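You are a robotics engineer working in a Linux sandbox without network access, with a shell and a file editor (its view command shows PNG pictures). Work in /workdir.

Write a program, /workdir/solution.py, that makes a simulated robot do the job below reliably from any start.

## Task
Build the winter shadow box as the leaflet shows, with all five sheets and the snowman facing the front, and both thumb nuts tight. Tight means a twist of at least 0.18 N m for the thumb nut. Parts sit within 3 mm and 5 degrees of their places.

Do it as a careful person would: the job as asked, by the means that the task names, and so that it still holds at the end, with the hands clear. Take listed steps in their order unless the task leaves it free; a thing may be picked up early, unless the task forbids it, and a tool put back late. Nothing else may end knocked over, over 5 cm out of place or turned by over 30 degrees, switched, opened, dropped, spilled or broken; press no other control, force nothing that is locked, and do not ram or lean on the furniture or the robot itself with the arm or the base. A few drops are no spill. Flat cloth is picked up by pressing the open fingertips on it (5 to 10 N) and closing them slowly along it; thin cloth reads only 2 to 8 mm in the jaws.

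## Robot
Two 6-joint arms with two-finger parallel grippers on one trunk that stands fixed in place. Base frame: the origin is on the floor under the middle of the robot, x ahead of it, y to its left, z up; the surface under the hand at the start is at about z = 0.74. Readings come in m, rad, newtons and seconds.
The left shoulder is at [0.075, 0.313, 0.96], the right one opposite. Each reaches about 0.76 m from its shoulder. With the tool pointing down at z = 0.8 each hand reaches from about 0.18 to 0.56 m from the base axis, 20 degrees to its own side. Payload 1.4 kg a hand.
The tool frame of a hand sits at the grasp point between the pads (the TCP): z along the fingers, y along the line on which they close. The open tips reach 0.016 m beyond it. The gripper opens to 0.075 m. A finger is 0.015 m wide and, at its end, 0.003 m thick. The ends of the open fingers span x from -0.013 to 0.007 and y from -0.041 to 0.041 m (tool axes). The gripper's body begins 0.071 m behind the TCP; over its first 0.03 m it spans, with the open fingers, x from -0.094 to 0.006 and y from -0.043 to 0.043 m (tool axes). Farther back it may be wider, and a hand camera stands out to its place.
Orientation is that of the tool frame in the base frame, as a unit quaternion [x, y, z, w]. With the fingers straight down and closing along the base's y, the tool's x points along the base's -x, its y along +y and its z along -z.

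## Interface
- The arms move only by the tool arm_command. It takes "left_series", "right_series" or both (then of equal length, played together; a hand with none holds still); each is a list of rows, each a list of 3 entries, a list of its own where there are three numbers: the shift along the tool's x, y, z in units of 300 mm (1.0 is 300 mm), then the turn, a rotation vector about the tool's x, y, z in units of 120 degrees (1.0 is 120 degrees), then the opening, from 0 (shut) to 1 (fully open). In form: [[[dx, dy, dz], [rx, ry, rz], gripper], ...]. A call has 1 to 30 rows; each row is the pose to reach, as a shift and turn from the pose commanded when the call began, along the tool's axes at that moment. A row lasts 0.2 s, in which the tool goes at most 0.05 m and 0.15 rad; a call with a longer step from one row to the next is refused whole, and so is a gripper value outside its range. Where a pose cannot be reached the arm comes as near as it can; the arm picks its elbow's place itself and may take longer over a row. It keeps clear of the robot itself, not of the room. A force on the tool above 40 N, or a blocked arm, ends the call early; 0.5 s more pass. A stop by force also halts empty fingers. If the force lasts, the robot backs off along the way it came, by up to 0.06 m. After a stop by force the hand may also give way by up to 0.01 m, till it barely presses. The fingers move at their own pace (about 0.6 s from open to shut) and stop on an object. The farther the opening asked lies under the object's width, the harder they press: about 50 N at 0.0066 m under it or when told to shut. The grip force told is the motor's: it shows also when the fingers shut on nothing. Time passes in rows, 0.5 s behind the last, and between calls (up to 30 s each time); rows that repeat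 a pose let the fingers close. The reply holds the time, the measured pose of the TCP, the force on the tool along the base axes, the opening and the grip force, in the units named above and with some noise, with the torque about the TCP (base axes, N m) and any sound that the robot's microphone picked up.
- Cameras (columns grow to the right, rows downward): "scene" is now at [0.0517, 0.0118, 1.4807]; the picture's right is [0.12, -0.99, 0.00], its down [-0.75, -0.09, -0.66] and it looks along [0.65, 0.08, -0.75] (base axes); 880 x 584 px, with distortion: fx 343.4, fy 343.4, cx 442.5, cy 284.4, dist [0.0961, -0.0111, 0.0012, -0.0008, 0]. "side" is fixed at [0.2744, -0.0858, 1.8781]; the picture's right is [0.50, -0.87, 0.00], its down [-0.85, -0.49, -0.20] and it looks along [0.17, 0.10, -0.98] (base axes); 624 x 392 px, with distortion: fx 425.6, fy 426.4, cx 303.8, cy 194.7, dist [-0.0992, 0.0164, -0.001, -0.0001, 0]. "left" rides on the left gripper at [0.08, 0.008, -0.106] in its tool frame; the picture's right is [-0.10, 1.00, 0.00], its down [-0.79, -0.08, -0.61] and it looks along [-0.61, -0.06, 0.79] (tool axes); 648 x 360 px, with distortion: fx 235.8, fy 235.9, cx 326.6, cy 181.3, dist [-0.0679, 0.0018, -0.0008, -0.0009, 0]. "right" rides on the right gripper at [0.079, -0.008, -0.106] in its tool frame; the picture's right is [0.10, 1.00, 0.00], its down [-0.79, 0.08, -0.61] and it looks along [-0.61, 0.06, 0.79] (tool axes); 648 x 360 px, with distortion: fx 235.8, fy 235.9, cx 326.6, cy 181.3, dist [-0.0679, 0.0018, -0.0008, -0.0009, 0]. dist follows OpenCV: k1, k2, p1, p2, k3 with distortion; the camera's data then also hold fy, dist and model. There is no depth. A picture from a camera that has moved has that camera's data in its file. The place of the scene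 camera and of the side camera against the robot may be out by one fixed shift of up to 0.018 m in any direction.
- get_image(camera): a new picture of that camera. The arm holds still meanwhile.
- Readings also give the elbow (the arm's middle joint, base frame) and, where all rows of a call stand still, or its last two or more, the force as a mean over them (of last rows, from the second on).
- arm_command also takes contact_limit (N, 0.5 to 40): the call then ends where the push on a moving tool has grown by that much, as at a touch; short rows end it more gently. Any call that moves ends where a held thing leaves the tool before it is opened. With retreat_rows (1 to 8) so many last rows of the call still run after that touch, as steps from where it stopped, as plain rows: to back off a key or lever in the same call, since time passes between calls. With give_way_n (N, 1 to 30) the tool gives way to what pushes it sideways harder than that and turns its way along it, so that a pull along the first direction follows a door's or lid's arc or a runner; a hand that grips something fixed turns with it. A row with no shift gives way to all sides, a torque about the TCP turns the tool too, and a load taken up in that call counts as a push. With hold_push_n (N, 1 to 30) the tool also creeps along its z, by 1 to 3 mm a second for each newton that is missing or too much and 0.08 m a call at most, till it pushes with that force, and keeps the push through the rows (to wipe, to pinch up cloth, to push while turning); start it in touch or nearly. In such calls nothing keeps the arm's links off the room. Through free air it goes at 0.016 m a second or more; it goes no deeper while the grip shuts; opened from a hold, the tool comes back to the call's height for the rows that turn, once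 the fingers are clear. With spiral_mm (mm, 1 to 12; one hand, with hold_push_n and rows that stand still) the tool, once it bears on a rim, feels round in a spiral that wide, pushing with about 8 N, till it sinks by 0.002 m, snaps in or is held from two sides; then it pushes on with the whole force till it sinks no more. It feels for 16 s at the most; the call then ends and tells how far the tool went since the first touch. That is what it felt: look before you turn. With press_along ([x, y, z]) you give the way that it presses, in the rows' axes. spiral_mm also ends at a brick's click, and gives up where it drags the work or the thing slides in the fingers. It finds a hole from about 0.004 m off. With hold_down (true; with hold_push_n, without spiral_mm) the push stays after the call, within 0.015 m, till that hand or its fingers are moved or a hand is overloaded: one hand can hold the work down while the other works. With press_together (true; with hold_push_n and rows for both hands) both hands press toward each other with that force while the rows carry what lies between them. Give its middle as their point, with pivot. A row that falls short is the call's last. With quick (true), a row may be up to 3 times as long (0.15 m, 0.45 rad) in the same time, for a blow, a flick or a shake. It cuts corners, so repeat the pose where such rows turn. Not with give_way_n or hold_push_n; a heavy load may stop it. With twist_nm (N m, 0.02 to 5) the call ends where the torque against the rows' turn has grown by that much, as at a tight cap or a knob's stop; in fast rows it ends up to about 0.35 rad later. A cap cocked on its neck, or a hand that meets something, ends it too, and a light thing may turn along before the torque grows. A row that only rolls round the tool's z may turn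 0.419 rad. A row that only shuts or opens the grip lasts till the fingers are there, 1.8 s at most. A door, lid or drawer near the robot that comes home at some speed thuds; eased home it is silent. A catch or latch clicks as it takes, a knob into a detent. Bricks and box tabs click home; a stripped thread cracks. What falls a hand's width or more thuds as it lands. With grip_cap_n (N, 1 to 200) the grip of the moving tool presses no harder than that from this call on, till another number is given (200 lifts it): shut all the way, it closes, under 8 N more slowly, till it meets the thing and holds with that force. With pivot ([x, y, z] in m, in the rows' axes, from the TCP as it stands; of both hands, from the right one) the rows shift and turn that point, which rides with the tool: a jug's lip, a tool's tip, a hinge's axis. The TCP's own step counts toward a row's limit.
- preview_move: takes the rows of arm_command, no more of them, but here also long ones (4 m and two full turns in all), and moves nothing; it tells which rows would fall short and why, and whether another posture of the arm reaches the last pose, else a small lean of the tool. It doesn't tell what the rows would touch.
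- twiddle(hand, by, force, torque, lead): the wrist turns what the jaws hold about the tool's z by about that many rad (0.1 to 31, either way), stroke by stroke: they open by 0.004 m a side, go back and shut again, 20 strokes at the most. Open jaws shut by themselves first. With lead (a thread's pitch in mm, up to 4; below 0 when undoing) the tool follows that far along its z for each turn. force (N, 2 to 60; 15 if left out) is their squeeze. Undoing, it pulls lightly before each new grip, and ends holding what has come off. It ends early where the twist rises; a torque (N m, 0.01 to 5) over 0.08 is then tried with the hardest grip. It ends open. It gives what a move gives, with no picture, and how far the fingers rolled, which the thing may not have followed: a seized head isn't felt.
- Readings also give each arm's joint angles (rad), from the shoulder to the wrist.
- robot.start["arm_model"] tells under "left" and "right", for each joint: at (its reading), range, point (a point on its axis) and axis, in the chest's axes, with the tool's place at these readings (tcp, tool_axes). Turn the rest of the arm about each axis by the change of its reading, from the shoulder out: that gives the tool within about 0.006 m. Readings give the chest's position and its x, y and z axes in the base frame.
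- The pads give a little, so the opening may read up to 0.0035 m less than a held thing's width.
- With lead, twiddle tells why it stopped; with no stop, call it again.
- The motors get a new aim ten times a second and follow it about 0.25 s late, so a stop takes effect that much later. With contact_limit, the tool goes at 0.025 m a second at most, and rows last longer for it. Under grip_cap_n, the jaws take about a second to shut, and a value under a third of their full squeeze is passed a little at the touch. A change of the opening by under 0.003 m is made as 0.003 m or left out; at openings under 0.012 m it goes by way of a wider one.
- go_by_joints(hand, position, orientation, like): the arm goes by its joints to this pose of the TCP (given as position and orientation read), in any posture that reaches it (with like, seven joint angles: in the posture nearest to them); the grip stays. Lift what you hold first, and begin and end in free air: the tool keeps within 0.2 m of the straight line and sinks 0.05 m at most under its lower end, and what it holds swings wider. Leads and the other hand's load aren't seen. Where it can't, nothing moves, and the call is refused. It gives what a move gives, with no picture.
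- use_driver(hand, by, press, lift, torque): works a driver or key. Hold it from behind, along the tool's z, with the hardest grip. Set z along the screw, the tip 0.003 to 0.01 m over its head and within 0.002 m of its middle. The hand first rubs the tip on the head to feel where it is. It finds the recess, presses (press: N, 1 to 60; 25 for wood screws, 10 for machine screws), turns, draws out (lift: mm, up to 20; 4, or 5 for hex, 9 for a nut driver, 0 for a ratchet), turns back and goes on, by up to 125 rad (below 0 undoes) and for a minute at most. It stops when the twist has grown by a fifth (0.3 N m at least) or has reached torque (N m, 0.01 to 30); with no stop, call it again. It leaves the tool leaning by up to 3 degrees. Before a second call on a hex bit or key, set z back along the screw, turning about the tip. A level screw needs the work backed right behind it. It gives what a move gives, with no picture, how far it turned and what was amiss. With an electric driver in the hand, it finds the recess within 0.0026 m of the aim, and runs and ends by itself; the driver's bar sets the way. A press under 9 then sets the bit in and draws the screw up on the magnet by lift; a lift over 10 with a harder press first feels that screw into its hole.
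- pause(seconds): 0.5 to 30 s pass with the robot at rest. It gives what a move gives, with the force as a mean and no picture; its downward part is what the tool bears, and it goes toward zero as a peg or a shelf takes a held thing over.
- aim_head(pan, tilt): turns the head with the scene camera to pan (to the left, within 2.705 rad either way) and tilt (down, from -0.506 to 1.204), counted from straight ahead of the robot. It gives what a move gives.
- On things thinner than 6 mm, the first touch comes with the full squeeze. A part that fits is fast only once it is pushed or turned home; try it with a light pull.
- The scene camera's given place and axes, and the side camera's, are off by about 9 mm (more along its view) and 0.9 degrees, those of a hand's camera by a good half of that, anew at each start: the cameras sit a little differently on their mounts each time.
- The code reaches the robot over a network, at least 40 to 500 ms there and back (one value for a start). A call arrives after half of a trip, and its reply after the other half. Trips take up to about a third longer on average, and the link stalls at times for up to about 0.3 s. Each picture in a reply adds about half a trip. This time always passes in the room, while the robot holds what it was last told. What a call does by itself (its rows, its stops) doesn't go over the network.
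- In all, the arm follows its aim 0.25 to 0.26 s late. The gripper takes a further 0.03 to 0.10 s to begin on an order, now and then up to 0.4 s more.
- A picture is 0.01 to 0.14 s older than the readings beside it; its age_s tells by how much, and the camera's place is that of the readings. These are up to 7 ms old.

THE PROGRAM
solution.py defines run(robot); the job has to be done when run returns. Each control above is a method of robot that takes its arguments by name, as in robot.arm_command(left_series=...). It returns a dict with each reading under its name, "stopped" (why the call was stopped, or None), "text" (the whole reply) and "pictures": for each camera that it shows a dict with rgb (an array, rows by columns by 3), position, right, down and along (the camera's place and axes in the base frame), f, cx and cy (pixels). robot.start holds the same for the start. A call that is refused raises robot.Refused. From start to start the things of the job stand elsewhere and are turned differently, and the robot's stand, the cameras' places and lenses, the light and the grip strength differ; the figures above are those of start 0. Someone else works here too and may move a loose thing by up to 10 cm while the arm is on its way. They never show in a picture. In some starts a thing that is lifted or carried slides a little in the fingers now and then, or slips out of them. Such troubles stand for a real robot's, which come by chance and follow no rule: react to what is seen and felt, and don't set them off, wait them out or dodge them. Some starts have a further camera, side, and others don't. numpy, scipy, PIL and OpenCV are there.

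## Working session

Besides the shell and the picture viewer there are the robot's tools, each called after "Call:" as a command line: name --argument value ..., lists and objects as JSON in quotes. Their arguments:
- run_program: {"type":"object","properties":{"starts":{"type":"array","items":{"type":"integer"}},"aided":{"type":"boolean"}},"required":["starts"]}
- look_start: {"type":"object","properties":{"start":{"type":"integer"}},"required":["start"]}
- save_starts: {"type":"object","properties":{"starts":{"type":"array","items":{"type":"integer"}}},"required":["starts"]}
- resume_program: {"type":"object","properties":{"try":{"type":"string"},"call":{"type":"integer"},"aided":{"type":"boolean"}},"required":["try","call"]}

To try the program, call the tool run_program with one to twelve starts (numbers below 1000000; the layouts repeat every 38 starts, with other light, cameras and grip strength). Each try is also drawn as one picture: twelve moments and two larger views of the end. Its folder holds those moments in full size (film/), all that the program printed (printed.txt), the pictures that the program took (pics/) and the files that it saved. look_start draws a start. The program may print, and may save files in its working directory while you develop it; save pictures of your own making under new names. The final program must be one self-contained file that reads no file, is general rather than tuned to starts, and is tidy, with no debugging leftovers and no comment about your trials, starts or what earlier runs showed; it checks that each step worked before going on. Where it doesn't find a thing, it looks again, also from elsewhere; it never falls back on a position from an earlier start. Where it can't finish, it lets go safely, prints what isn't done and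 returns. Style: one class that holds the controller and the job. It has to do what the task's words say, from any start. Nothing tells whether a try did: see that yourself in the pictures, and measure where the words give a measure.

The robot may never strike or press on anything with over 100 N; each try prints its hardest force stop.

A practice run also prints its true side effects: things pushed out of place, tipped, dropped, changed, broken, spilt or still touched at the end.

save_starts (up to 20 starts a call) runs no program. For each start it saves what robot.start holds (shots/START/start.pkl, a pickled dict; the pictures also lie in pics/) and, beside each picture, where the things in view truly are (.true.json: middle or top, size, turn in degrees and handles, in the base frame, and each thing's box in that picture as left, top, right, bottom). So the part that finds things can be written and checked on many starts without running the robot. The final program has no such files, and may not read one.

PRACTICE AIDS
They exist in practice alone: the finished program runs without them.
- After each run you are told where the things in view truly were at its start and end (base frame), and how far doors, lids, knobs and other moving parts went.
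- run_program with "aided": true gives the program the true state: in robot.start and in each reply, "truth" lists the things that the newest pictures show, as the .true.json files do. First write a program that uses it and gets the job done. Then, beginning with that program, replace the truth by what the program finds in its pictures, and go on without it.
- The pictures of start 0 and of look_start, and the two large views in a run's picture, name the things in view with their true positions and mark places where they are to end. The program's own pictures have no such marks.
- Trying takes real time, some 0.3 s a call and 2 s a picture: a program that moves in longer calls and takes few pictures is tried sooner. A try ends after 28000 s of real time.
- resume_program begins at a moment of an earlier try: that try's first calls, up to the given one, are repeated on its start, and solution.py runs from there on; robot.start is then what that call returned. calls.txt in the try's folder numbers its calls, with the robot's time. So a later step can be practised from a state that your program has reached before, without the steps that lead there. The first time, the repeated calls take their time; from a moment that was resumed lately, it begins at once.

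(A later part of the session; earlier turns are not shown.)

```bash
cd /workdir && cat src/g_find.py
```

```text
    # ------------------------------------------------------------ finding things

    def find_box(self, view):
        """Searches a whole view for the box, by the board's colour and then by the edges."""
        maps, guess = colour_maps(view), pose((0.5, 0.0, self.table))
        for span, count, turn in ((0.3, 31, 0.12), (0.03, 13, 0.025)):
            poses = scatter(guess[:3, 3], span, count, [rz(k * turn) @ guess[:3, :3] for k in range(-5, 6)])
            guess = poses[paint_scores(view, maps, BOX_PAINT, poses).argmax()]
        best = fit_box(view, guess, moved_solids(guess, FRAME_SOLIDS + BOARD_SOLIDS), 0.07)
        if best.match < 0.55 or best.count < 200:
            return False
        self.state[48:] = *best.pose[:2, 3], heading(best.pose)
        self.doubt[48:], self.doubt[:, 48:] = 0, 0
        self.loosen_box(0.02, 0.03)
        return True

    def ground(self, points, radius, on_roof):
        """The height of what lies under each point; not a number where a step is too near to stand on."""
        x, y = apply(inv(self.box), points)[..., :2].T
        height = np.full(np.shape(x), np.nan if on_roof else 0.0)
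        for _, low, high in (ROOF_PLACE,) if on_roof else (BOARD_SOLIDS[0], FRAME_SOLIDS[0]):
            out = np.maximum(np.maximum(low[0] - x, x - high[0]), np.maximum(low[1] - y, y - high[1]))
            height = np.where(out < 0.002, high[2], np.where(out < radius, np.nan, height))
        return self.table + height

    def seek(self, view, part, allowed):
        """Poses at which a part's colours show in a view, the best first; allowed(points) bounds the search."""
        maps, found, spots = colour_maps(view), [], []
        key = next(iter(part.paint))
        middle = np.mean(part.paint[key][:, :3], 0)
        stances = [([np.eye(3)], 0.0)]
        if part.lying:
            stances.append(([rz(a * DEG) @ ry(part.lying[0]) for a in range(0, 360, 15)], part.lying[1]))
        pixels = peaks(maps[key], 0.004 * view.focus[0] / (view.pose[2, 3] - self.table), 0.08, 60)
        for pixel, on_roof in itertools.product(pixels, {False, "roof" in self.done}):
            spot = at_height(view, pixel, self.table + (ROOF_TOP if on_roof else BOARD_TOP) + middle[2])
            if not allowed(spot[None])[0] or any(np.linalg.norm(spot - other) < 0.015 for other in spots):
                continue
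            spots.append(spot)
            for turns, lift in stances:
                poses = np.vstack([scatter(spot - R @ middle, 0.02, 11, [R]) for R in turns])
                for _ in range(2):
                    poses[:, 2, 3] = lift + self.ground(poses[:, :3, 3] + poses[:, :3, 2] * part.waist, 0.008, on_roof)
                    real, poses = np.isfinite(poses[:, 2, 3]), np.nan_to_num(poses)
                    scores = paint_scores(view, maps, part.paint, poses) * (real & allowed(poses[:, :3, 3]))
                    best = poses[scores.argmax()]
                    poses = scatter(best[:3, 3], 0.004, 9, [rz(a * DEG) @ best[:3, :3] for a in (0, -4, 4, -8, 8)])
                if scores.max() > 0.4:
                    found.append(SimpleNamespace(colour=scores.max(), pose=best))
        return sorted(found, key=lambda hit: -hit.colour)

    def spot(self, view, part, allowed, solids):
        """Like seek, with each pose fitted to the edges and rated by both."""
        hits = self.seek(view, part, allowed)[:6]
        for hit in hits:
            turns = range(0, 180, 12) if part is ROOF else (0,)
            fit = max((self.fit_resting([view], part, hit.pose @ pose(R=rz(a * DEG)), solids) for a in turns),
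                      key=lambda fit: fit.match)
            shown = fit.count / len(part.outline(apply(inv(fit.pose), view.pose[:3, 3])))
            hit.pose, hit.match, hit.merit = fit.pose, fit.match, fit.match * hit.colour * min(1.0, 2 * shown)
            hit.shown = shown  # DBG
        return sorted(hits, key=lambda hit: -hit.merit)

    @staticmethod
    def fit_resting(views, part, T, solids):
        """Fits a part that rests on something, and so keeps its height and its stance."""
        up, steps, handicap = 0.0025 if views[0].camera in SIDE else 0.001, (0, -0.003, 0.003), 0.04
        searches = [(9, 7, 5, 3, 2, 2), (5, 4, 3, 2, 2), (2, 2, 2, 2)]
        if part is ROOF:
            doubt, searches, shifts = [0.004, 0.004, up, 0.005, 0.005, 0.2], [(8, 6, 4, 3, 2, 2)], []
        elif part is SHEET:
            doubt, searches, handicap = [0.002, 0.008, up, 0.003, 0.03, 0.01], [(6, 4, 3, 2, 2), (3, 2, 2)], 0.15
            shifts = [pose((x, 0, 0), ry(lean)) for x in steps for lean in (0, -0.08, 0.08)]
        elif lies(T):
            doubt = [up, 0.004, 0.004, 0.2, 0.02, 1e-4]
            shifts = [pose((0, y, z), rx((y - top) / part.height)) for y, top, z in itertools.product(steps, repeat=3)]
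        else:
            doubt, shifts = [0.004, 0.004, up, 0.005, 0.005, 1e-4], [pose((x, y, 0)) for x in steps for y in steps]

        def best(starts, searches):
            return max((fit_pose(views, part.outline, start, doubt, solids, part.own, reaches)
                        for start in starts for reaches in searches), key=lambda fit: fit.match)

        fit = best([T], searches)
        if shifts and fit.match < 0.85 and views[0].camera in SIDE:
            other = best([T @ shift for shift in shifts[1:]], searches if part is SHEET else [(3, 2, 2)])
            if other.match > fit.match + handicap:
                return other
        return fit

    def in_reach_zone(self, points):
        """Where loose things may be: on the table in front of the leaflet, but not among the sheets in the rack."""
        x, y, _ = apply(inv(self.box), points).T
        rack = (np.abs(y - RAILS_Y) < 0.09) & (x > RAILS_X[0] - 0.02) & (x < BOARD_HIGH[0])
        return (points[:, 0] > 0.16) & (points[:, 0] < self.back) & (np.abs(y) < 0.6) & ~rack

    def unclaimed(self, name):
        """A test for the places at which a thing may be: not where another thing or a ring is known to be."""
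        others = self.things.keys() - {name}
        solids = [piece for other in others for piece in moved_solids(self.where(other), PARTS[other].solids)]
        if name in NUTS:
            solids.append(solid((-20, -20, 0), (20, 20, 30), self.box @ pose(np.r_[RINGS["fir"], 0])))

        def allowed(points):
            good = self.in_reach_zone(points)
            for frame, low, high in solids:
                local = apply(inv(frame), np.c_[points[:, :2], np.full(len(points), frame[2, 3] + 0.004)])
                gap = np.linalg.norm(np.maximum(np.maximum(low - local, local - high), 0), axis=1)
                good &= (gap > 0.006) | (points[:, 2] > apply(frame, [low, high])[:, 2].max() - 0.002)
            return good

        return allowed

    def overview(self, pan=0.0):
        """A picture from the head, with its pose corrected by the box."""
        if abs(self.reading["head pan, tilt"][0] - pan) + abs(self.reading["head pan, tilt"][1] - 1.0) > 0.03:
            self.note(self.robot.aim_head(pan=pan, tilt=1.0))
        view = self.snap("scene")
        view.anchored = self.sight_box(view)
        return view

    def find_sheets(self, view):
        """Tells the sheets in the rails apart by the colour of their top bars."""
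        maps, names, places = colour_maps(view), list(SLOTS), [self.box @ T for T in RAILS]
        shares = np.array([[bar_colour(view, maps, name, T) for T in places] for name in names])
        rails = list(max(itertools.permutations(range(5)), key=lambda order: shares[range(5), order].sum()))
        print("DBG sheets", rails, shares[range(5), rails])
        if shares[range(5), rails].min() < 0.25:
            return False
        for name, rail in zip(names, rails):
            self.put(name, places[rail])
        return True

    def find_sheet(self, name):
        """Looks from close by whether a sheet stands in its slot or in one of the free rails."""
        last = self.things[name].pose
        for T in sorted(RAILS + SEATS[name], key=lambda T: np.linalg.norm((T - last)[:2, 3])):
            if all(np.linalg.norm((self.things[other].pose - T)[:3, 3]) > 0.012 for other in SLOTS.keys() - {name}):
                self.put(name, self.box @ T)
                for yaw in (-30, -60):
                    view = self.close_view(name, yaw * DEG)
                    if self.refit(name, view) and bar_colour(view, colour_maps(view), name, self.where(name)) > 0.25:
                        return
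        raise Trouble(f"the {name} sheet stands neither in the rails nor in its slot")

    def find_in(self, view, name):
        """Looks for a loose thing anywhere in a view, and notes its place if it shows clearly."""
        hits = self.spot(view, PARTS[name], self.unclaimed(name), self.solids(name))
        print("DBG find", name, view.camera, [(round(h.colour,2), round(h.match,2), round(h.shown,2), lies(h.pose)) for h in hits[:3]])
        if name in NUTS and name in self.things:
            hits.sort(key=lambda hit: (hit.merit < 0.6, np.linalg.norm(hit.pose[:3, 3] - self.where(name)[:3, 3])))
        if not hits or hits[0].merit < (0.34 if name in FIGURES else 0.6):
            return False
        self.put(name, hits[0].pose)
        if name == "snowman":
            self.face_known = False
        return True

    def find(self, *names):
        """Finds these things and all lost ones: from the head, then with the hands out of the way, then with the hands."""
        self.lost += [name for name in names if name not in self.lost]
        for name in SLOTS.keys() & self.lost:
            self.find_sheet(name)
            self.lost.remove(name)

        def search(view):
            self.lost = [name for name in self.lost if not self.find_in(view, name)]
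            return not self.lost

        if not self.lost or search(self.overview()):
            return
        for hand in SIDE:
            self.park(hand)
        if search(self.overview(-0.25)):
            return
        for hand, y, turn in (("right", -0.2, 0), ("right", -0.16, 40), ("right", -0.42, 0), ("left", 0.05, -30),
                              ("left", 0.25, 0)):
            view = self.look_at(hand, apply(self.box, (-0.06, y, 0.03)), turn * DEG, 65 * DEG, 0.3)
            self.sight_box(view)
            self.park(hand)
            if search(view):
                return
        raise Trouble(f"the {self.lost[0]} is nowhere to be seen")

    def refit(self, name, view):
        """Corrects a resting thing's pose by a close view. Tells whether it still is about where it was."""
        part, T, solids = PARTS[name], self.where(name), self.solids(name)
        fit = self.fit_resting([view], part, T, solids)
        if fit.match < 0.75 and part is not SHEET:
            free = self.unclaimed(name)
            hits = self.spot(view, part, lambda at: free(at) & (np.linalg.norm(at - T[:3, 3], axis=1) < 0.06), solids)
            if hits and hits[0].match > fit.match + 0.03:
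                fit = SimpleNamespace(pose=closest_twin(part, hits[0].pose, T), match=hits[0].match, count=fit.count)
        print("DBG refit", name, round(fit.match,2), fit.count, (fit.pose[:3,3]-T[:3,3])*1000, self.dbg_error(name, fit.pose))
        painted = name in FIGURES and paint_scores(view, colour_maps(view), part.paint, fit.pose[None])[0] > 0.55
        if fit.match < (0.45 if painted else 0.6) or fit.count < (15 if part is SHEET else 25):
            return False
        self.put(name, self.grounded(part, fit.pose, view.pose[:3, 3]))
        return True

    def grounded(self, part, T, eye):
        """T moved along the line of sight to the nearest height at which the part can rest."""
        lift = part.lying[1] if part.lying and lies(T) else 0.0
        drop = min(self.table + lift + np.array([0, BOARD_TOP, FLOOR_TOP, WALL_TOP, ROOF_TOP, THREAD_TOP]) - T[2, 3], key=abs)
        sight = apply(T, (0, 0, part.waist)) - eye
        return pose(sight * drop / sight[2]) @ T if abs(drop) < 0.0045 else T

    def refit_held(self, name, *views, resting=False):
        """Corrects a held thing's pose in the hand.

        One view hardly tells how far off a small thing is. While it rests on something, its height settles that;
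        in the air it is taken to stay as it is, or else to have slid downward.
        """
        part, T, hand = PARTS[name], self.where(name), self.things[name].hand
        tool, solids = self.tool(hand), self.solids(name)
        pinch = pose(apply(tool, PINCH), rz(heading(tool, 1) - math.pi / 2))
        back = inv(pinch) @ T
        level, upright = (0.003, 0.003) if part.own else (0.003, 0.0002) if resting else (0.0006, 0.003)
        spin = 0.01 if part.own else 0.03

        def outline(eye):
            return moved(back, part.outline(apply(inv(back), eye)))

        fit = max((fit_pose(views, outline, pinch @ pose(R=ry(turn)), [level, 0.001, upright, spin, 0.1, spin],
                            solids, moved_solids(back, part.own), reaches)
                   for turn in (0, -0.1, 0.1, -0.25, 0.25) for reaches in ((8, 6, 4, 3, 2, 2), (3, 2, 2))),
                  key=lambda fit: fit.match - 0.3 * abs(untwist(inv(pinch) @ fit.pose)[4]))
        change = untwist(inv(pinch) @ fit.pose)
        print("DBG held", name, "resting" if resting else "", round(fit.match,2), fit.count, change*1000, self.dbg_error(name, fit.pose @ back))
        if fit.match < 0.6 or fit.count < 20:
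            return False
        if part is not NUT or resting or np.linalg.norm(change * [1, 1, 1, 0, 0.02, 0]) > 0.0015:
            self.put(name, fit.pose @ back, hand)
        return True

    def read_face(self, view, span=100 * DEG):
        """Turns the snowman's noted pose to where it faces, if its face shows within span of the camera's bearing."""
        T = self.where("snowman")
        eye = apply(inv(T), view.pose[:3, 3])
        turns = math.atan2(eye[1], eye[0]) + np.arange(-span, span, DEG)
        red, green, blue = np.log(cv2.GaussianBlur(view.rgb.astype(np.float32), (0, 0), 0.7) + 10).transpose(2, 0, 1)
        disc = cv2.getStructuringElement(cv2.MORPH_ELLIPSE, (int(0.006 * view.focus[0] / np.linalg.norm(eye)) | 1,) * 2)
        merit = 1.0
        for dots, image, shares, least in ((NOSE, red - blue, [0.25] * 4, 0.0),
                                           (BUTTONS_AND_EYES, -green, [0.5, 0.5, 0.15, 0.15], 0.03)):
            points = np.vstack([dots @ rz(turn).T for turn in turns])
            shown = ~SNOWMAN.hidden(points * [1.05, 1.05, 1], eye) & in_sight(view, apply(T, points))
            pixels = project(view, apply(T, points)).astype(np.float32)
            values = cv2.remap(cv2.morphologyEx(image, cv2.MORPH_TOPHAT, disc), pixels[None], None, cv2.INTER_CUBIC)
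            merit = merit * np.sqrt(least + (values[0].clip(0) * shown).reshape(len(turns), -1) @ shares)
        print("DBG face", merit.max().round(2), round(turns[merit.argmax()] / DEG))
        if merit.max() < 0.11:
            return False
        peak = np.maximum(merit - 0.6 * merit.max(), 0) * (np.abs(turns - turns[merit.argmax()]) < 20 * DEG)
        self.put("snowman", T @ pose(R=rz(np.average(turns, weights=peak))))
        self.face_known = True
        print("DBG face turn", self.dbg_error("snowman"))
        return True

    def close_view(self, name, yaw=None, elevation=55 * DEG, reach=0.17):
        """A picture of a thing from close by, taken with the nearer hand."""
        point = apply(self.where(name), (0, 0, PARTS[name].waist))
        hand = "left" if point[1] > 0.1 else "right"
        self.park(OTHER[hand])
        self.grip(hand, JAW)
        if yaw is None:
            yaw = math.atan2(point[1] - SIDE[hand] * SHOULDER[1], point[0])
        view = self.look_at(hand, point, yaw, elevation, reach, (name,))
        self.sight_box(view)
        return view

    def inspect(self, name, *viewpoint):
        """Looks at a thing from close by. Tells whether it was where it should be."""
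        view = self.close_view(name, *viewpoint)
        found = self.refit(name, view)
        if found and name == "snowman" and not lies(self.where(name)):
            self.read_face(view)
        return found

    def examine(self, name):
        """Makes sure of a loose thing's pose, and of where the snowman faces."""
        for yaw in (None, 70 * DEG, -70 * DEG, 30 * DEG, -30 * DEG):
            if not self.inspect(name, yaw):
                self.find(name)
            elif name != "snowman" or self.face_known or lies(self.where(name)):
                return
        raise Trouble(f"the {name} cannot be made out")
```

```bash
cd /workdir && cat t67.py lib.py && ./lg 043_start105 | tail -n +120 | grep -v sight | head -90; cat src/b_model.py
```

```text
from lib import *
import sys
run=sys.argv[1]; ims=[]
for k in eval(sys.argv[2]):
    im=from_pic(run,k)[1].rgb; ims.append(cv2.resize(im,(648,360)))
while len(ims)%2: ims.append(ims[0]*0)
save('a',np.vstack([np.hstack(ims[i:i+2]) for i in range(0,len(ims),2)]))
import glob
for _f in sorted(glob.glob('/workdir/src/[a-d]_*.py')): exec(compile(open(_f).read(),_f,'exec'))
import pickle,time
from common import grid,save,start,truth
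np.set_printoptions(precision=2,suppress=True,linewidth=200)
def tcp_of(rd,h): return pose(rd[h+'_position'],Rotation.from_quat(rd[h+'_orientation']).as_matrix())
def draw(v,pts,s=3,col=(255,0,0),im=None):
    if im is None: im=cv2.resize(v.rgb,None,fx=s,fy=s,interpolation=cv2.INTER_CUBIC)
    for u in project(v,pts): cv2.circle(im,tuple(((u+.5)*s-.5).round().astype(int).tolist()),1,col,-1)
    return im
def load_class(extra=''):
    src=''.join(open(f).read() for f in sorted(glob.glob('/workdir/src/[e-x]_*.py')))+extra
    open('/tmp/cls.py','w').write(src); exec(compile(src,'/tmp/cls.py','exec'),globals()); return ShadowBoxBuilder
def replay(run,fy,extra='',verbose=False):
    st,rec,log=pickle.load(open(f'runs/{run}/rec.pkl','rb')); cur=[None]
    b=load_class(extra)(SimpleNamespace(start=st,get_image=lambda camera:cur[0])); b.state[48:50]=.513,fy
    return b,cur,rec
def from_state(run,call):
    cls=load_class(open('/workdir/dev.py').read().split('def run(')[0]); b=Dev.__new__(Dev); np.set_printoptions(precision=3)
    vars(b).update(pickle.load(open(f'runs/{run}/state_{call}.pkl','rb'))); b.robot=SimpleNamespace(truth=[],n=0); return b
def from_pic(run,k,_c={}):
    if run not in _c: _c[run]=pickle.load(open(f'runs/{run}/rec.pkl','rb'))[0]
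    cam,png,d,tr,st=_c[run][k]
    cls=load_class(open('/workdir/dev.py').read().split('def run(')[0]); b=Dev.__new__(Dev); vars(b).update(pickle.loads(st)); b.robot=SimpleNamespace(truth=tr,n=0)
    v=SimpleNamespace(**d); v.rgb=cv2.imdecode(png,1); v.soft=cv2.GaussianBlur(np.sqrt(v.rgb.astype(np.float32)+12),(0,0),.6); v.covered=np.zeros(v.rgb.shape[:2],np.uint8); b.mark_robot(v)
    return b,v
refit snowman 0.76 140 [0.2 0.3 0.7] TRUE [ 0.4  0.  -1.2] yaw 1 vs 5.0 tilt 0 vs 0
face 0.04 64
Starting over: the snowman cannot be made out
refit snowman 0.81 132 [-0.5  1.   0.7] TRUE [ 0.7 -0.8 -1.2] yaw 1 vs 5.0 tilt 0 vs 0
face 0.04 268
refit snowman 0.83 130 [ 0.   0.2 -1. ] TRUE [ 0.4 -1.   0.5] yaw 1 vs 5.0 tilt 0 vs 0
face 0.09 -36
refit snowman 0.82 144 [ 1.  -1.3 -0. ] TRUE [-0.3  0.9 -0.5] yaw 1 vs 5.0 tilt 0 vs 0
face 0.05 27
refit snowman 0.81 121 [-0.5  2.  -0.9] TRUE [ 0.3 -1.1  0.4] yaw 1 vs 5.0 tilt 0 vs 0
face 0.04 -243
refit snowman 0.78 138 [ 0.1 -0.8  0.9] TRUE [ 0.3 -0.  -1.4] yaw 1 vs 5.0 tilt 0 vs 0
face 0.04 67
Starting over: the snowman cannot be made out
refit snowman 0.85 130 [-0.6  1.   0.5] TRUE [ 0.6 -0.8 -1. ] yaw 1 vs 5.0 tilt 0 vs 0
face 0.03 269
refit snowman 0.88 128 [ 0.7  0.7 -1.6] TRUE [-0.3 -1.5  1.1] yaw 1 vs 5.0 tilt 0 vs 0
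face 0.1 -38
refit snowman 0.89 143 [ 0.5 -2.1 -0.3] TRUE [-0.5  1.7 -0.2] yaw 1 vs 5.0 tilt 0 vs 0
face 0.06 45
refit snowman 0.74 121 [-0.8  2.6 -0.2] TRUE [ 0.5 -1.1 -0.3] yaw 1 vs 5.0 tilt 0 vs 0
face 0.05 -241
refit snowman 0.77 139 [ 0.1 -1.1  0.4] TRUE [ 0.4  0.  -0.9] yaw 1 vs 5.0 tilt 0 vs 0
face 0.03 57
Starting over: the snowman cannot be made out
refit snowman 0.76 131 [-0.5  1.   0.8] TRUE [ 0.8 -0.8 -1.3] yaw 1 vs 5.0 tilt 0 vs 0
face 0.03 270
refit snowman 0.82 130 [-0.2  0.9 -0.9] TRUE [ 0.7 -1.7  0.4] yaw 1 vs 5.0 tilt 0 vs 0
face 0.09 -41
refit snowman 0.82 146 [ 1.1 -1.9 -0.5] TRUE [-0.2  0.7  0. ] yaw 1 vs 5.0 tilt 0 vs 0
face 0.05 46
refit snowman 0.78 121 [-0.9  1.3 -0. ] TRUE [ 0.8 -0.9 -0.5] yaw 1 vs 4.9 tilt 0 vs 0
face 0.04 -244
refit snowman 0.82 137 [ 0.1 -1.   1. ] TRUE [ 0.7  0.  -1.5] yaw 1 vs 4.9 tilt 0 vs 0
face 0.04 64
Starting over: the snowman cannot be made out
refit snowman 0.82 133 [-0.3  1.   0.7] TRUE [ 0.7 -0.7 -1.2] yaw 1 vs 4.9 tilt 0 vs 0
face 0.03 274
refit snowman 0.87 128 [ 0.7  0.4 -1.7] TRUE [-0.3 -1.1  1.2] yaw 1 vs 4.9 tilt 0 vs 0
face 0.1 -40
refit snowman 0.84 131 [ 0.3 -0.7 -0.4] TRUE [-0.3  0.7 -0.1] yaw 1 vs 4.9 tilt 0 vs 0
face 0.04 47
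refit snowman 0.79 135 [-1.1  0.5  0.4] TRUE [ 1.  -0.1 -0.9] yaw 1 vs 4.9 tilt 0 vs 0
face 0.04 -245
refit snowman 0.83 138 [ 0.3 -0.3  0.7] TRUE [ 0.5  0.1 -1.2] yaw 1 vs 4.9 tilt 0 vs 0
face 0.05 61
Starting over: the snowman cannot be made out
refit snowman 0.82 132 [-0.4  1.1  0.4] TRUE [ 0.6 -0.8 -0.9] yaw 1 vs 4.9 tilt 0 vs 0
face 0.04 271
refit snowman 0.91 128 [ 0.5  0.8 -1.9] TRUE [-0.1 -1.6  1.4] yaw 1 vs 4.9 tilt 0 vs 0
face 0.1 -39
refit snowman 0.81 144 [ 0.2 -1.3 -0.4] TRUE [ 0.2  1.  -0.1] yaw 1 vs 4.9 tilt 0 vs 0
face 0.05 27
refit snowman 0.72 136 [-0.9  2.   0.3] TRUE [ 1.2 -1.3 -0.8] yaw 1 vs 4.9 tilt 0 vs 0
face 0.04 -244
refit snowman 0.79 138 [ 0.8 -1.5  0.3] TRUE [ 0.3  0.1 -0.8] yaw 1 vs 4.9 tilt 0 vs 0
face 0.05 67
Starting over: the snowman cannot be made out
build failed: giving up the step: fit figure snowman
touch [-2.9  2.3  0.7]
touch [-3.1 -5.3 -0.2]
haul 0 -0.02 [[3.0, -2.3, 2.6], [3.2, 5.4, 2.5]] [[3.5, -0.0, -0.3], [3.5, -0.0, -0.3]]
haul 2 0.1 [[5.8, 1.4, -2.6], [6.8, -0.6, -0.6]] [[3.3, -0.1, -0.3], [3.4, 0.2, -0.3]]
haul 4 0.26 [[-2.3, 0.9, -2.9], [-2.4, -1.3, -1.3]] [[3.6, 0.1, -0.3], [3.8, 0.1, -0.3]]
haul 6 0.38 [[0.2, 0.4, -3.0], [-2.2, -1.1, -1.9]] [[3.5, 0.2, -0.3], [3.6, -0.0, -0.3]]
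haul 8 0.53 [[-1.3, 0.1, -3.5], [-3.7, -0.9, -2.7]] [[3.6, 0.2, -0.3], [3.3, -0.2, -0.3]]
haul 10 0.66 [[-1.3, 0.2, -3.4], [-1.6, -0.4, -3.1]] [[3.7, 0.2, -0.3], [3.0, -0.3, -0.3]]
haul 12 0.8 [[-2.1, 0.2, -3.9], [-1.4, -0.1, -3.7]] [[3.7, 0.2, -0.3], [3.0, -0.3, -0.3]]
haul 14 0.93 [[-2.2, 0.8, -4.2], [-1.7, 0.6, -4.3]] [[3.7, 0.2, -0.3], [3.1, -0.3, -0.3]]
pushed [ 0.2  1.1  0.   0.   0.  -5. ]
Not done: snowman, fir, night sky, village, fir wood, snowdrift, front arch, roof, first nut, second nut

=== end call 323 clock 759.5 cpu 64

# ---------------------------------------------------------------- the kit
# The box frame has its origin on the table under the middle of the shadow box, x to its back and y to its left.
# An outline is an array of rows: a point, the edge's direction there, and the way it must face to be seen.
# A solid is a box given as (pose, low corner, high corner).

BOARD_LOW, BOARD_HIGH = np.array([-116, -360, 0]) * MM, np.array([144, 360, 9]) * MM
BOARD_TOP, FLOOR_TOP, RING_TOP, WALL_TOP, ROOF_TOP, STUD_TOP = np.array([9, 21, 27.7, 123, 131, 141.5]) * MM
THREAD_TOP, THREAD_PITCH = 136.5 * MM, 1 * MM
PERCH = THREAD_TOP - ROOF_TOP
WALL_MIDDLE, WALL_FRONT = 75.7 * MM, -32 * MM
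STUDS = np.array([[20, 78.3], [20, -78.3]]) * MM
RINGS = {"snowman": np.array([-54, 40]) * MM, "fir": np.array([-54, -45]) * MM}
SLOTS = {"night sky": 60 * MM, "village": 40 * MM, "fir wood": 20 * MM, "snowdrift": 0.0, "front arch": -20 * MM}
RAILS_X, RAILS_Y = (np.arange(5) * 45 - 76) * MM, 235 * MM
RAILS = [pose((x, RAILS_Y, BOARD_TOP)) for x in RAILS_X]
SHEET_COLOURS = {"night sky": "blue", "village": "purple", "fir wood": "green", "snowdrift": "white", "front arch": "red"}


def solid(low, high, T=None, scale=MM):
    return np.eye(4) if T is None else T, np.minimum(low, high) * scale, np.maximum(low, high) * scale


def moved_solids(T, solids):
    return [(T @ frame, low, high) for frame, low, high in solids]


def moved(T, outline):
    return np.hstack([apply(T, outline[:, :3]), outline[:, 3:6] @ T[:3, :3].T, outline[:, 6:] @ T[:3, :3].T])


def line(a, b, count, facing=(0, 0, 0), scale=MM):
    a, b = np.array(a) * scale, np.array(b) * scale
    points = a + (b - a) * ((np.arange(count) + 0.5) / count)[:, None]
    return np.hstack([points, np.tile(np.r_[unit(b - a), facing], (count, 1))])


def circle(centre, radius, count, facing=0):
    a = np.arange(count) * 2 * math.pi / count
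    out = np.c_[np.cos(a), np.sin(a), 0 * a]
    return np.hstack([np.array(centre) + radius * out, np.cross([0, 0, 1], out), facing * out])


def frame_model():
    """Outline and solids of the shadow box's frame."""
    edges = [line((-74, -90, 21), (-74, 90, 21), 24), line((73.5, -60, 21), (73.5, 60, 21), 16)]
    solids = [solid((-74, -90, 9), (74, 90, 21))]
    for s in (1, -1):
        solids += [solid((-32, s * 73.5, 21), (72, s * 87, 123)), solid((-31, s * 64.5, 21), (71, s * 73.5, 122.5))]
        edges += [line((-74, s * 90, 21), (-40, s * 90, 21), 5), line((-32, s * 87, 123), (72, s * 87, 123), 20)]
        for x, tooth in ((-32, -31), (72, 71)):
            edges += [line((x, s * 87, 21), (x, s * 87, 123), 18), line((x, s * 74, 123), (x, s * 87, 123), 3),
                      line((tooth, s * 64.5, 21), (tooth, s * 64.5, 111), 14)]
        for x in (slot / MM for slot in SLOTS.values()):
            edges.append(line((x - 3, s * 73.5, 123), (x + 3, s * 73.5, 123), 2))
            for e in (1, -1):
                edges += [line((x + e * 2.17, s * 64.5, 24), (x + e * 2.17, s * 64.5, 105), 10, (0, -s, 0)),
                          line((x + e * 4.2, s * 66.5, 123), (x + e * 4.2, s * 71.5, 123), 2)]
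            if x < 50:
                edges.append(line((x + 6.2, s * 64.5, 123), (x + 13.8, s * 64.5, 123), 3))
    for x, y in RINGS.values():
        edges += [circle((x, y, RING_TOP), 17.2 * MM, 24), circle((x, y, RING_TOP), 13.55 * MM, 20)]
    return np.vstack(edges), solids


def board_model():
    """Outline and solids of the board with its rails."""
    edges = [line((x, -360, 9), (x, 360, 9), 60) for x in (-115.8, 143.6)]
    edges += [line((-116, y, 9), (144, y, 9), 24) for y in (-360, 360)]
    solids = [solid(BOARD_LOW, BOARD_HIGH, scale=1)]
    for x in RAILS_X / MM:
        edges += [line((x - 8.3, 175, z), (x - 8.3, 295, z), 10) for z in (9, 22)]
        solids.append(solid((x - 8.3, 174.5, 9), (x + 8.3, 295.5, 22)))
    return np.vstack(edges), solids


FRAME_OUTLINE, FRAME_SOLIDS = frame_model()
BOARD_OUTLINE, BOARD_SOLIDS = board_model()
ROOF_PLACE = solid((-36, -92, 123), (76, 92, 131))
BODY = [solid((-200, -500, 0), (182, 500, 860)), solid((-200, -500, 0), (160, 500, 905)),
        solid((-50, 215, 0), (145, 385, 1000)), solid((-50, -215, 0), (145, -385, 1000))]


def finger_outline(opening):
    """The fingers' outline as their own hand's camera sees it."""
    edges = []
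    for s in (1, -1):
        def at(x, thick, z):
            return np.array([x, s * (opening / MM / 2 + thick), z])

        tip, heel = at(5.6, 2.56, 15.8), at(-8.1, 0, 16)
        kink = at(5.07, 7.49, -10)
        for a, b, count in ((tip, kink, 12), (kink, at(5.55, 23.65, -50), 16), (heel, at(-46.6, 1.83, -30), 14),
                            (at(6, 0, 16), heel, 5), (tip, at(5.6, 0, 15.8), 3)):
            edges.append(line(a + 0.18 * (b - a), b - 0.12 * (b - a), count))
    return np.vstack(edges)


def ball(centre, radius, low, high, colour):
    angles = np.linspace(*np.arcsin(np.clip((np.array([low, high]) - centre) / radius, -1, 1)), 9)[:-1]
    return [(radius * math.cos(a), centre + radius * math.sin(a), colour) for a in angles]


def band(radii, heights, lean=0.0, count=16):
    """Points on circles about z, each with a surface normal that leans up from the level by lean."""
    rings = [circle((0, 0, z * MM), r * MM, count, 1) for r, z in np.broadcast(radii, heights)]
    points = np.vstack(rings)
    return np.c_[points[:, :3], points[:, 6:8] * math.cos(lean), np.full(len(points), math.sin(lean))]


def turned_part(profile, **facts):
    """A solid of revolution about z, from rows of radius, height and the colour of the way to the next row."""
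    rim = np.array([row[:2] for row in profile], float) * MM
    normals, colours = unit(np.diff(rim, axis=0)[:, ::-1] * [1, -1]), [row[2] for row in profile]
    levels = np.arange(rim[0, 1] + 0.5 * MM, rim[-1, 1], 1.5 * MM)
    radii = np.interp(levels, rim[:, 1], rim[:, 0])

    def hidden(points, eye):
        way = (eye - points)[:, None]
        along = (levels - points[:, 2:]) / (way[..., 2] + 1e-9)
        passing = np.linalg.norm(points[:, None, :2] + along[..., None] * way[..., :2], axis=-1)
        return ((along > 0) & (passing < radii - 0.35 * MM)).any(1)

    def outline(eye):
        bearing, out = math.atan2(eye[1], eye[0]), math.hypot(eye[0], eye[1])
        rows = [np.zeros((0, 9))]
        for k, (a, b, (nr, nz)) in enumerate(zip(rim, rim[1:], normals)):
            cosine = (nr * a[0] - nz * (eye[2] - a[1])) / (nr * out + 1e-12)
            for angle in (math.acos(cosine), -math.acos(cosine)) if abs(cosine) < 1 else ():
                ends = [rz(bearing + angle) @ [r, 0, z] for r, z in (a, b)]
                rows.append(line(*ends, max(1, round(np.linalg.norm(b - a) / (2 * MM))), scale=1))
            if k:
                ring = circle((0, 0, a[1]), a[0], max(6, round(a[0] / (0.4 * MM))))
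                radial = ring[:, :2] @ eye[:2] / max(a[0], 1e-6) - a[0]
                below, above = (n[0] * radial + n[1] * (eye[2] - a[1]) > 0 for n in normals[k - 1:k + 1])
                rows.append(ring[(below | above) if colours[k - 1] != colours[k] else below != above])
        rows = np.vstack(rows)
        return rows[~hidden(rows[:, :3], eye)]

    radius, height = rim.max(0)
    step = np.linspace(rim[0, 1], height, 1 + math.ceil((height - rim[0, 1]) / 0.02))
    widths = [radii[(levels > a) & (levels < b)].max() for a, b in zip(step, step[1:])]
    return SimpleNamespace(
        outline=outline, hidden=hidden, own=[], radius=radius, height=height, **facts,
        solids=[solid((-w, -w, a), (w, w, b), scale=1) for w, a, b in zip(widths, step, step[1:])])


def brick_outline(x, y, low, high, count):
    corners = [(-x, -y), (x, -y), (x, y), (-x, y)]
    return np.vstack([line((*a, z0), (*(a if z0 != z1 else b), z1), count if z0 == z1 else 2)
                      for a, b in zip(corners, corners[1:] + corners[:1])
                      for z0, z1 in ((low, low), (high, high), (low, high))])


def square_part(outline, solids, **facts):
    return SimpleNamespace(outline=lambda eye: outline, own=solids, solids=solids, **facts)


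# A part's paint tells where each colour shows on it; its first colour is the one to look for.
# Its waist is the height of the place to grip, and its width the size across that place.
# A figure may lie on its side, with the given tilt of its axis and height of its origin.
STUD = turned_part([(2.9, 123, "steel")] + ball(138.6, 2.9, 138.6, 141.5, "steel") + [(0, 141.5, "steel")])
SNOWMAN = turned_part(
    [(0, 0, "pink"), (12.6, 0, "pink"), (12.6, 7.2, "pink")] + ball(19, 13, 7.2, 30.6, "white")
    + ball(38.2, 9.5, 30.6, 45.9, "white")
    + [(5.5, 45.9, "black"), (10, 45.9, "black"), (10, 48.1, "black"), (7.5, 48.1, "teal"), (7.5, 51, "teal"),
       (6.5, 51, "black"), (6.5, 59, "black"), (0, 59, "black")],
    paint={"pink": np.vstack([band(12.6, [1.5, 5]), band(8, 0, -math.pi / 2)]),
           "white": np.vstack([band(12.5, [17, 23], 0.2), band(9, 37)]),
           "black": np.vstack([band(6.5, [53, 57]), band(4, 59, math.pi / 2)])},
    waist=19 * MM, width=26 * MM, lying=(95.5 * DEG, 14.8 * MM))
FIR = turned_part(
    [(0, 0, "yellow"), (12.8, 0, "yellow"), (12.8, 7, "yellow"), (3.5, 7, "brown"), (3.5, 13, "green"),
     (14.4, 13, "green"), (14.4, 21.1, "green"), (8.9, 28.4, "green"), (11.4, 28.4, "green"), (11.4, 36.2, "green"),
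     (6.9, 42, "green"), (8.1, 42, "green"), (0, 61, "green")],
    paint={"green": np.vstack([band(14, [15, 20]), band([10.5, 11, 6.5, 3], [25, 33, 44, 52], 0.4)]),
           "yellow": np.vstack([band(12.6, [1.5, 5], -0.7), band(8, 0, -math.pi / 2)])},
    waist=18 * MM, width=28.5 * MM, lying=(101 * DEG, 18.2 * MM))
NUT = turned_part(
    [(0, 0, "brass"), (6.2, 0, "brass"), (6.2, 3.9, "brass"), (12.5, 3.9, "brass"), (12.5, 12.8, "face"),
     (2.9, 12.8, "hole"), (0, 12.8, "hole")],
    paint={"yellow": np.vstack([band([6, 11], 13, math.pi / 2), band(12.7, [6, 11])]),
           "not yellow": band(19, 8, math.pi / 2)},
    waist=9 * MM, width=25.6 * MM, lying=None)
ROOF = square_part(
    np.vstack([brick_outline(56, 92, 0, 8, 16), brick_outline(9, 17.2, 8, 30, 5)]
              + [circle(np.array([0, y, 8]) * MM, 3.7 * MM, 10) for y in (-78, 78)]),
    [solid((-56, -92, 0), (56, 92, 8)), solid((-9, -17.2, 8), (9, 17.2, 30))],
    paint={"red": np.vstack([band([3, 8], 30, math.pi / 2), band(9, [14, 24])]),
           "white": band([42, 52], 8, math.pi / 2)},
    waist=21 * MM, lying=None)
SHEET = square_part(brick_outline(2, 70, 0, 100, 16), [solid((-2, -70, 0), (2, 70, 100))],
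                    waist=94 * MM, width=4 * MM, lying=None)
NOSE = np.array([(r, 0, 38) for r in (10.5, 11.5, 12.5, 13.5)]) * MM
BUTTONS_AND_EYES = np.array([(12.6, 0, 15.7), (12.5, 0, 23.2), (8.6, 3.4, 41.2), (8.6, -3.4, 41.2)]) * MM
FIGURES, NUTS = ("snowman", "fir"), ("first nut", "second nut")
PARTS = {"snowman": SNOWMAN, "fir": FIR, "roof": ROOF, **dict.fromkeys(NUTS, NUT), **dict.fromkeys(SLOTS, SHEET)}


# The poses against the box in which each part is in its place.
SEATS = {**{name: [pose((x, y, FLOOR_TOP), rz(math.pi))] for name, (x, y) in RINGS.items()},
         **{name: [pose((x, 0, FLOOR_TOP))] for name, x in SLOTS.items()},
         "roof": [pose((STUDS[0, 0], 0, WALL_TOP), rz(turn)) for turn in (0, math.pi)],
         **{name: [pose((x, y, ROOF_TOP))] for name, (x, y) in zip(NUTS, STUDS)}}


def patch(xs, ys, z):
    return np.array([(x * MM, y * MM, z * MM, 0, 0, 1) for x in xs for y in ys])


BOX_PAINT = {"wood": np.vstack([patch([-108, -96], range(-350, 351, 50), 9), patch([-80, -40, 0], [-350, 350], 9)]),
             "not wood": np.vstack([patch([-126, -140], range(-350, 351, 50), 0), patch([-80, -40, 0], [-372, 372], 0)]),
             "white": patch([-66, -20, 20, 60], [-15, 15], 21)}


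def box_outline(eye, roof):
    """The outline of the frame with its studs, and of the roof if that has a pose."""
    studs = [moved(pose((x, y, 0)), STUD.outline(eye - [x, y, 0])[::2]) for x, y in STUDS]
    return np.vstack([FRAME_OUTLINE, *studs, *([] if roof is None else [moved(roof, ROOF.outline(eye))] * 2)])


def lies(T):
    return T[2, 2] < 0.7


def closest_twin(part, T, other):
    """Of the poses that look like T, the one that is turned most like the other."""
    turns = (0, math.pi) if part.own else np.arange(360) * DEG
    return T @ pose(R=max((rz(a) for a in turns), key=lambda R: np.sum(T[:3, :3] @ R * other[:3, :3])))
```

```bash
cd /workdir && cat dev.py && cat > t72.py <<'E'
from lib import *
import sys
run=sys.argv[1]; ims=[]
for k in eval(sys.argv[2]):
    b,v=from_pic(run,k)
    T=b.where('snowman'); u=project(v,apply(T,[(0,0,0.028)]))[0].astype(int)
    im=np.pad(v.rgb,((60,60),(60,60),(0,0)))[u[1]+60-45:u[1]+60+45,u[0]+60-35:u[0]+60+35]
    ims.append(cv2.resize(im,None,fx=4,fy=4,interpolation=cv2.INTER_CUBIC))
while len(ims)%5: ims.append(ims[0]*0)
save('a',np.vstack([np.hstack(ims[i:i+5]) for i in range(0,len(ims),5)]))
E
python3 t72.py 043_start105 "(20,21,22,23,24,46,47,48,49,50)"
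```

```text
import pickle, base64, traceback, time, zlib
np.set_printoptions(precision=1, suppress=True, linewidth=200, legacy='1.25')
TRUE = {"snowman": "snowman", "fir": "fir figure", "roof": "roof", "first nut": "nut", "second nut": "nut"}
def dbg_angles(T): return 'yaw %.0f pitch %.0f' % (wrap(heading(T, 1) - math.pi / 2) / DEG, math.atan2(-T[2, 0], -T[2, 2]) / DEG)
class Counted:
    def __init__(s, robot, n=0): s.r, s.n, s.start, s.Refused, s.truth = robot, n, robot.start, robot.Refused, robot.start.get('truth', [])
    def __getattr__(s, k):
        def call(**kw):
            s.n += 1
            r = getattr(s.r, k)(**kw)
            if k == 'get_image': s.truth = r.get('truth', [])
            return r
        return call
class Dev(ShadowBoxBuilder):
    views = []; log = []
    def snap(self, camera):
        v = super().snap(camera); print(f'[{self.robot.n} p{len(Dev.views)}]', end=' ')
        Dev.views.append((camera, cv2.imencode('.png', v.rgb)[1], {k: x for k, x in vars(v).items() if k not in ('rgb', 'soft', 'covered')}, self.robot.truth, pickle.dumps(self.pack())))
        return v
    def send(self, series, **o):
        r = super().send(series, **o)
        for h in series: Dev.log.append((h, inverse(h, self.arms[h].sent), self.arms[h].q, self.reading[h + '_ft_force'], self.reading[h + '_ft_torque']))
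        return r
    def pack(self): return {k: v for k, v in vars(self).items() if k != 'robot'}
    def mark(self, tag):
        print(f'\n=== {tag} call {self.robot.n} clock {self.reading["clock"]} cpu {time.process_time():.0f}')
        pickle.dump(self.pack(), open(f'state_{self.robot.n}.pkl', 'wb'))
    def dbg_error(self, name, T=None):
        """truth minus estimate (mm), both taken against the box; then yaw and tilt"""
        T = self.where(name) if T is None else T
        ts = [t for t in self.robot.truth if TRUE.get(name, name + ' sheet') in t['name']]
        if not ts: return ''
        for f in self.robot.truth:
            if 'box frame' in f['name']: self.gauge = pose((*f['centre'][:2], .74), rz((f['yaw'] + 90) * DEG))
        if not hasattr(self, 'gauge') or np.shape(self.gauge) != (4, 4): return ''
        T = inv(self.box) @ T; c = apply(T, (0, 0, ts[0]['size'][2] / 2)); G = inv(self.gauge)
        t = min(ts, key=lambda t: np.linalg.norm(c - apply(G, t['centre'])))
        return f"TRUE {(apply(G, t['centre']) - c) * 1000} yaw {wrap((t['yaw'] - 90) * DEG + heading(G)) / DEG:.0f} vs {heading(T) / DEG:.1f} tilt {t['tilt']} vs {math.acos(min(1, T[2, 2])) / DEG:.0f}"
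def run(robot):
    import sys
    out = sys.stdout; sys.stdout = open('log.txt', 'w', buffering=1)
    b = Dev.__new__(Dev)
    if STATE: vars(b).update(pickle.loads(zlib.decompress(base64.b64decode(STATE)))); b.robot = Counted(robot, CALL)
    else: b.__init__(Counted(robot))
    try: body(b)
    except Exception: print(traceback.format_exc())
    finally:
        b.mark('end'); pickle.dump((Dev.views, Dev.log), open('rec.pkl', 'wb')); sys.stdout.close(); sys.stdout = out
        lines = open('log.txt').read().splitlines()
        print('\n'.join(l[:110] for l in lines if any(k in l for k in ('Starting over', 'failed:', 'Not done', 'is built', '=== end', 'thing left', 'passed its limit', 'was blocked')))[-900:])
```

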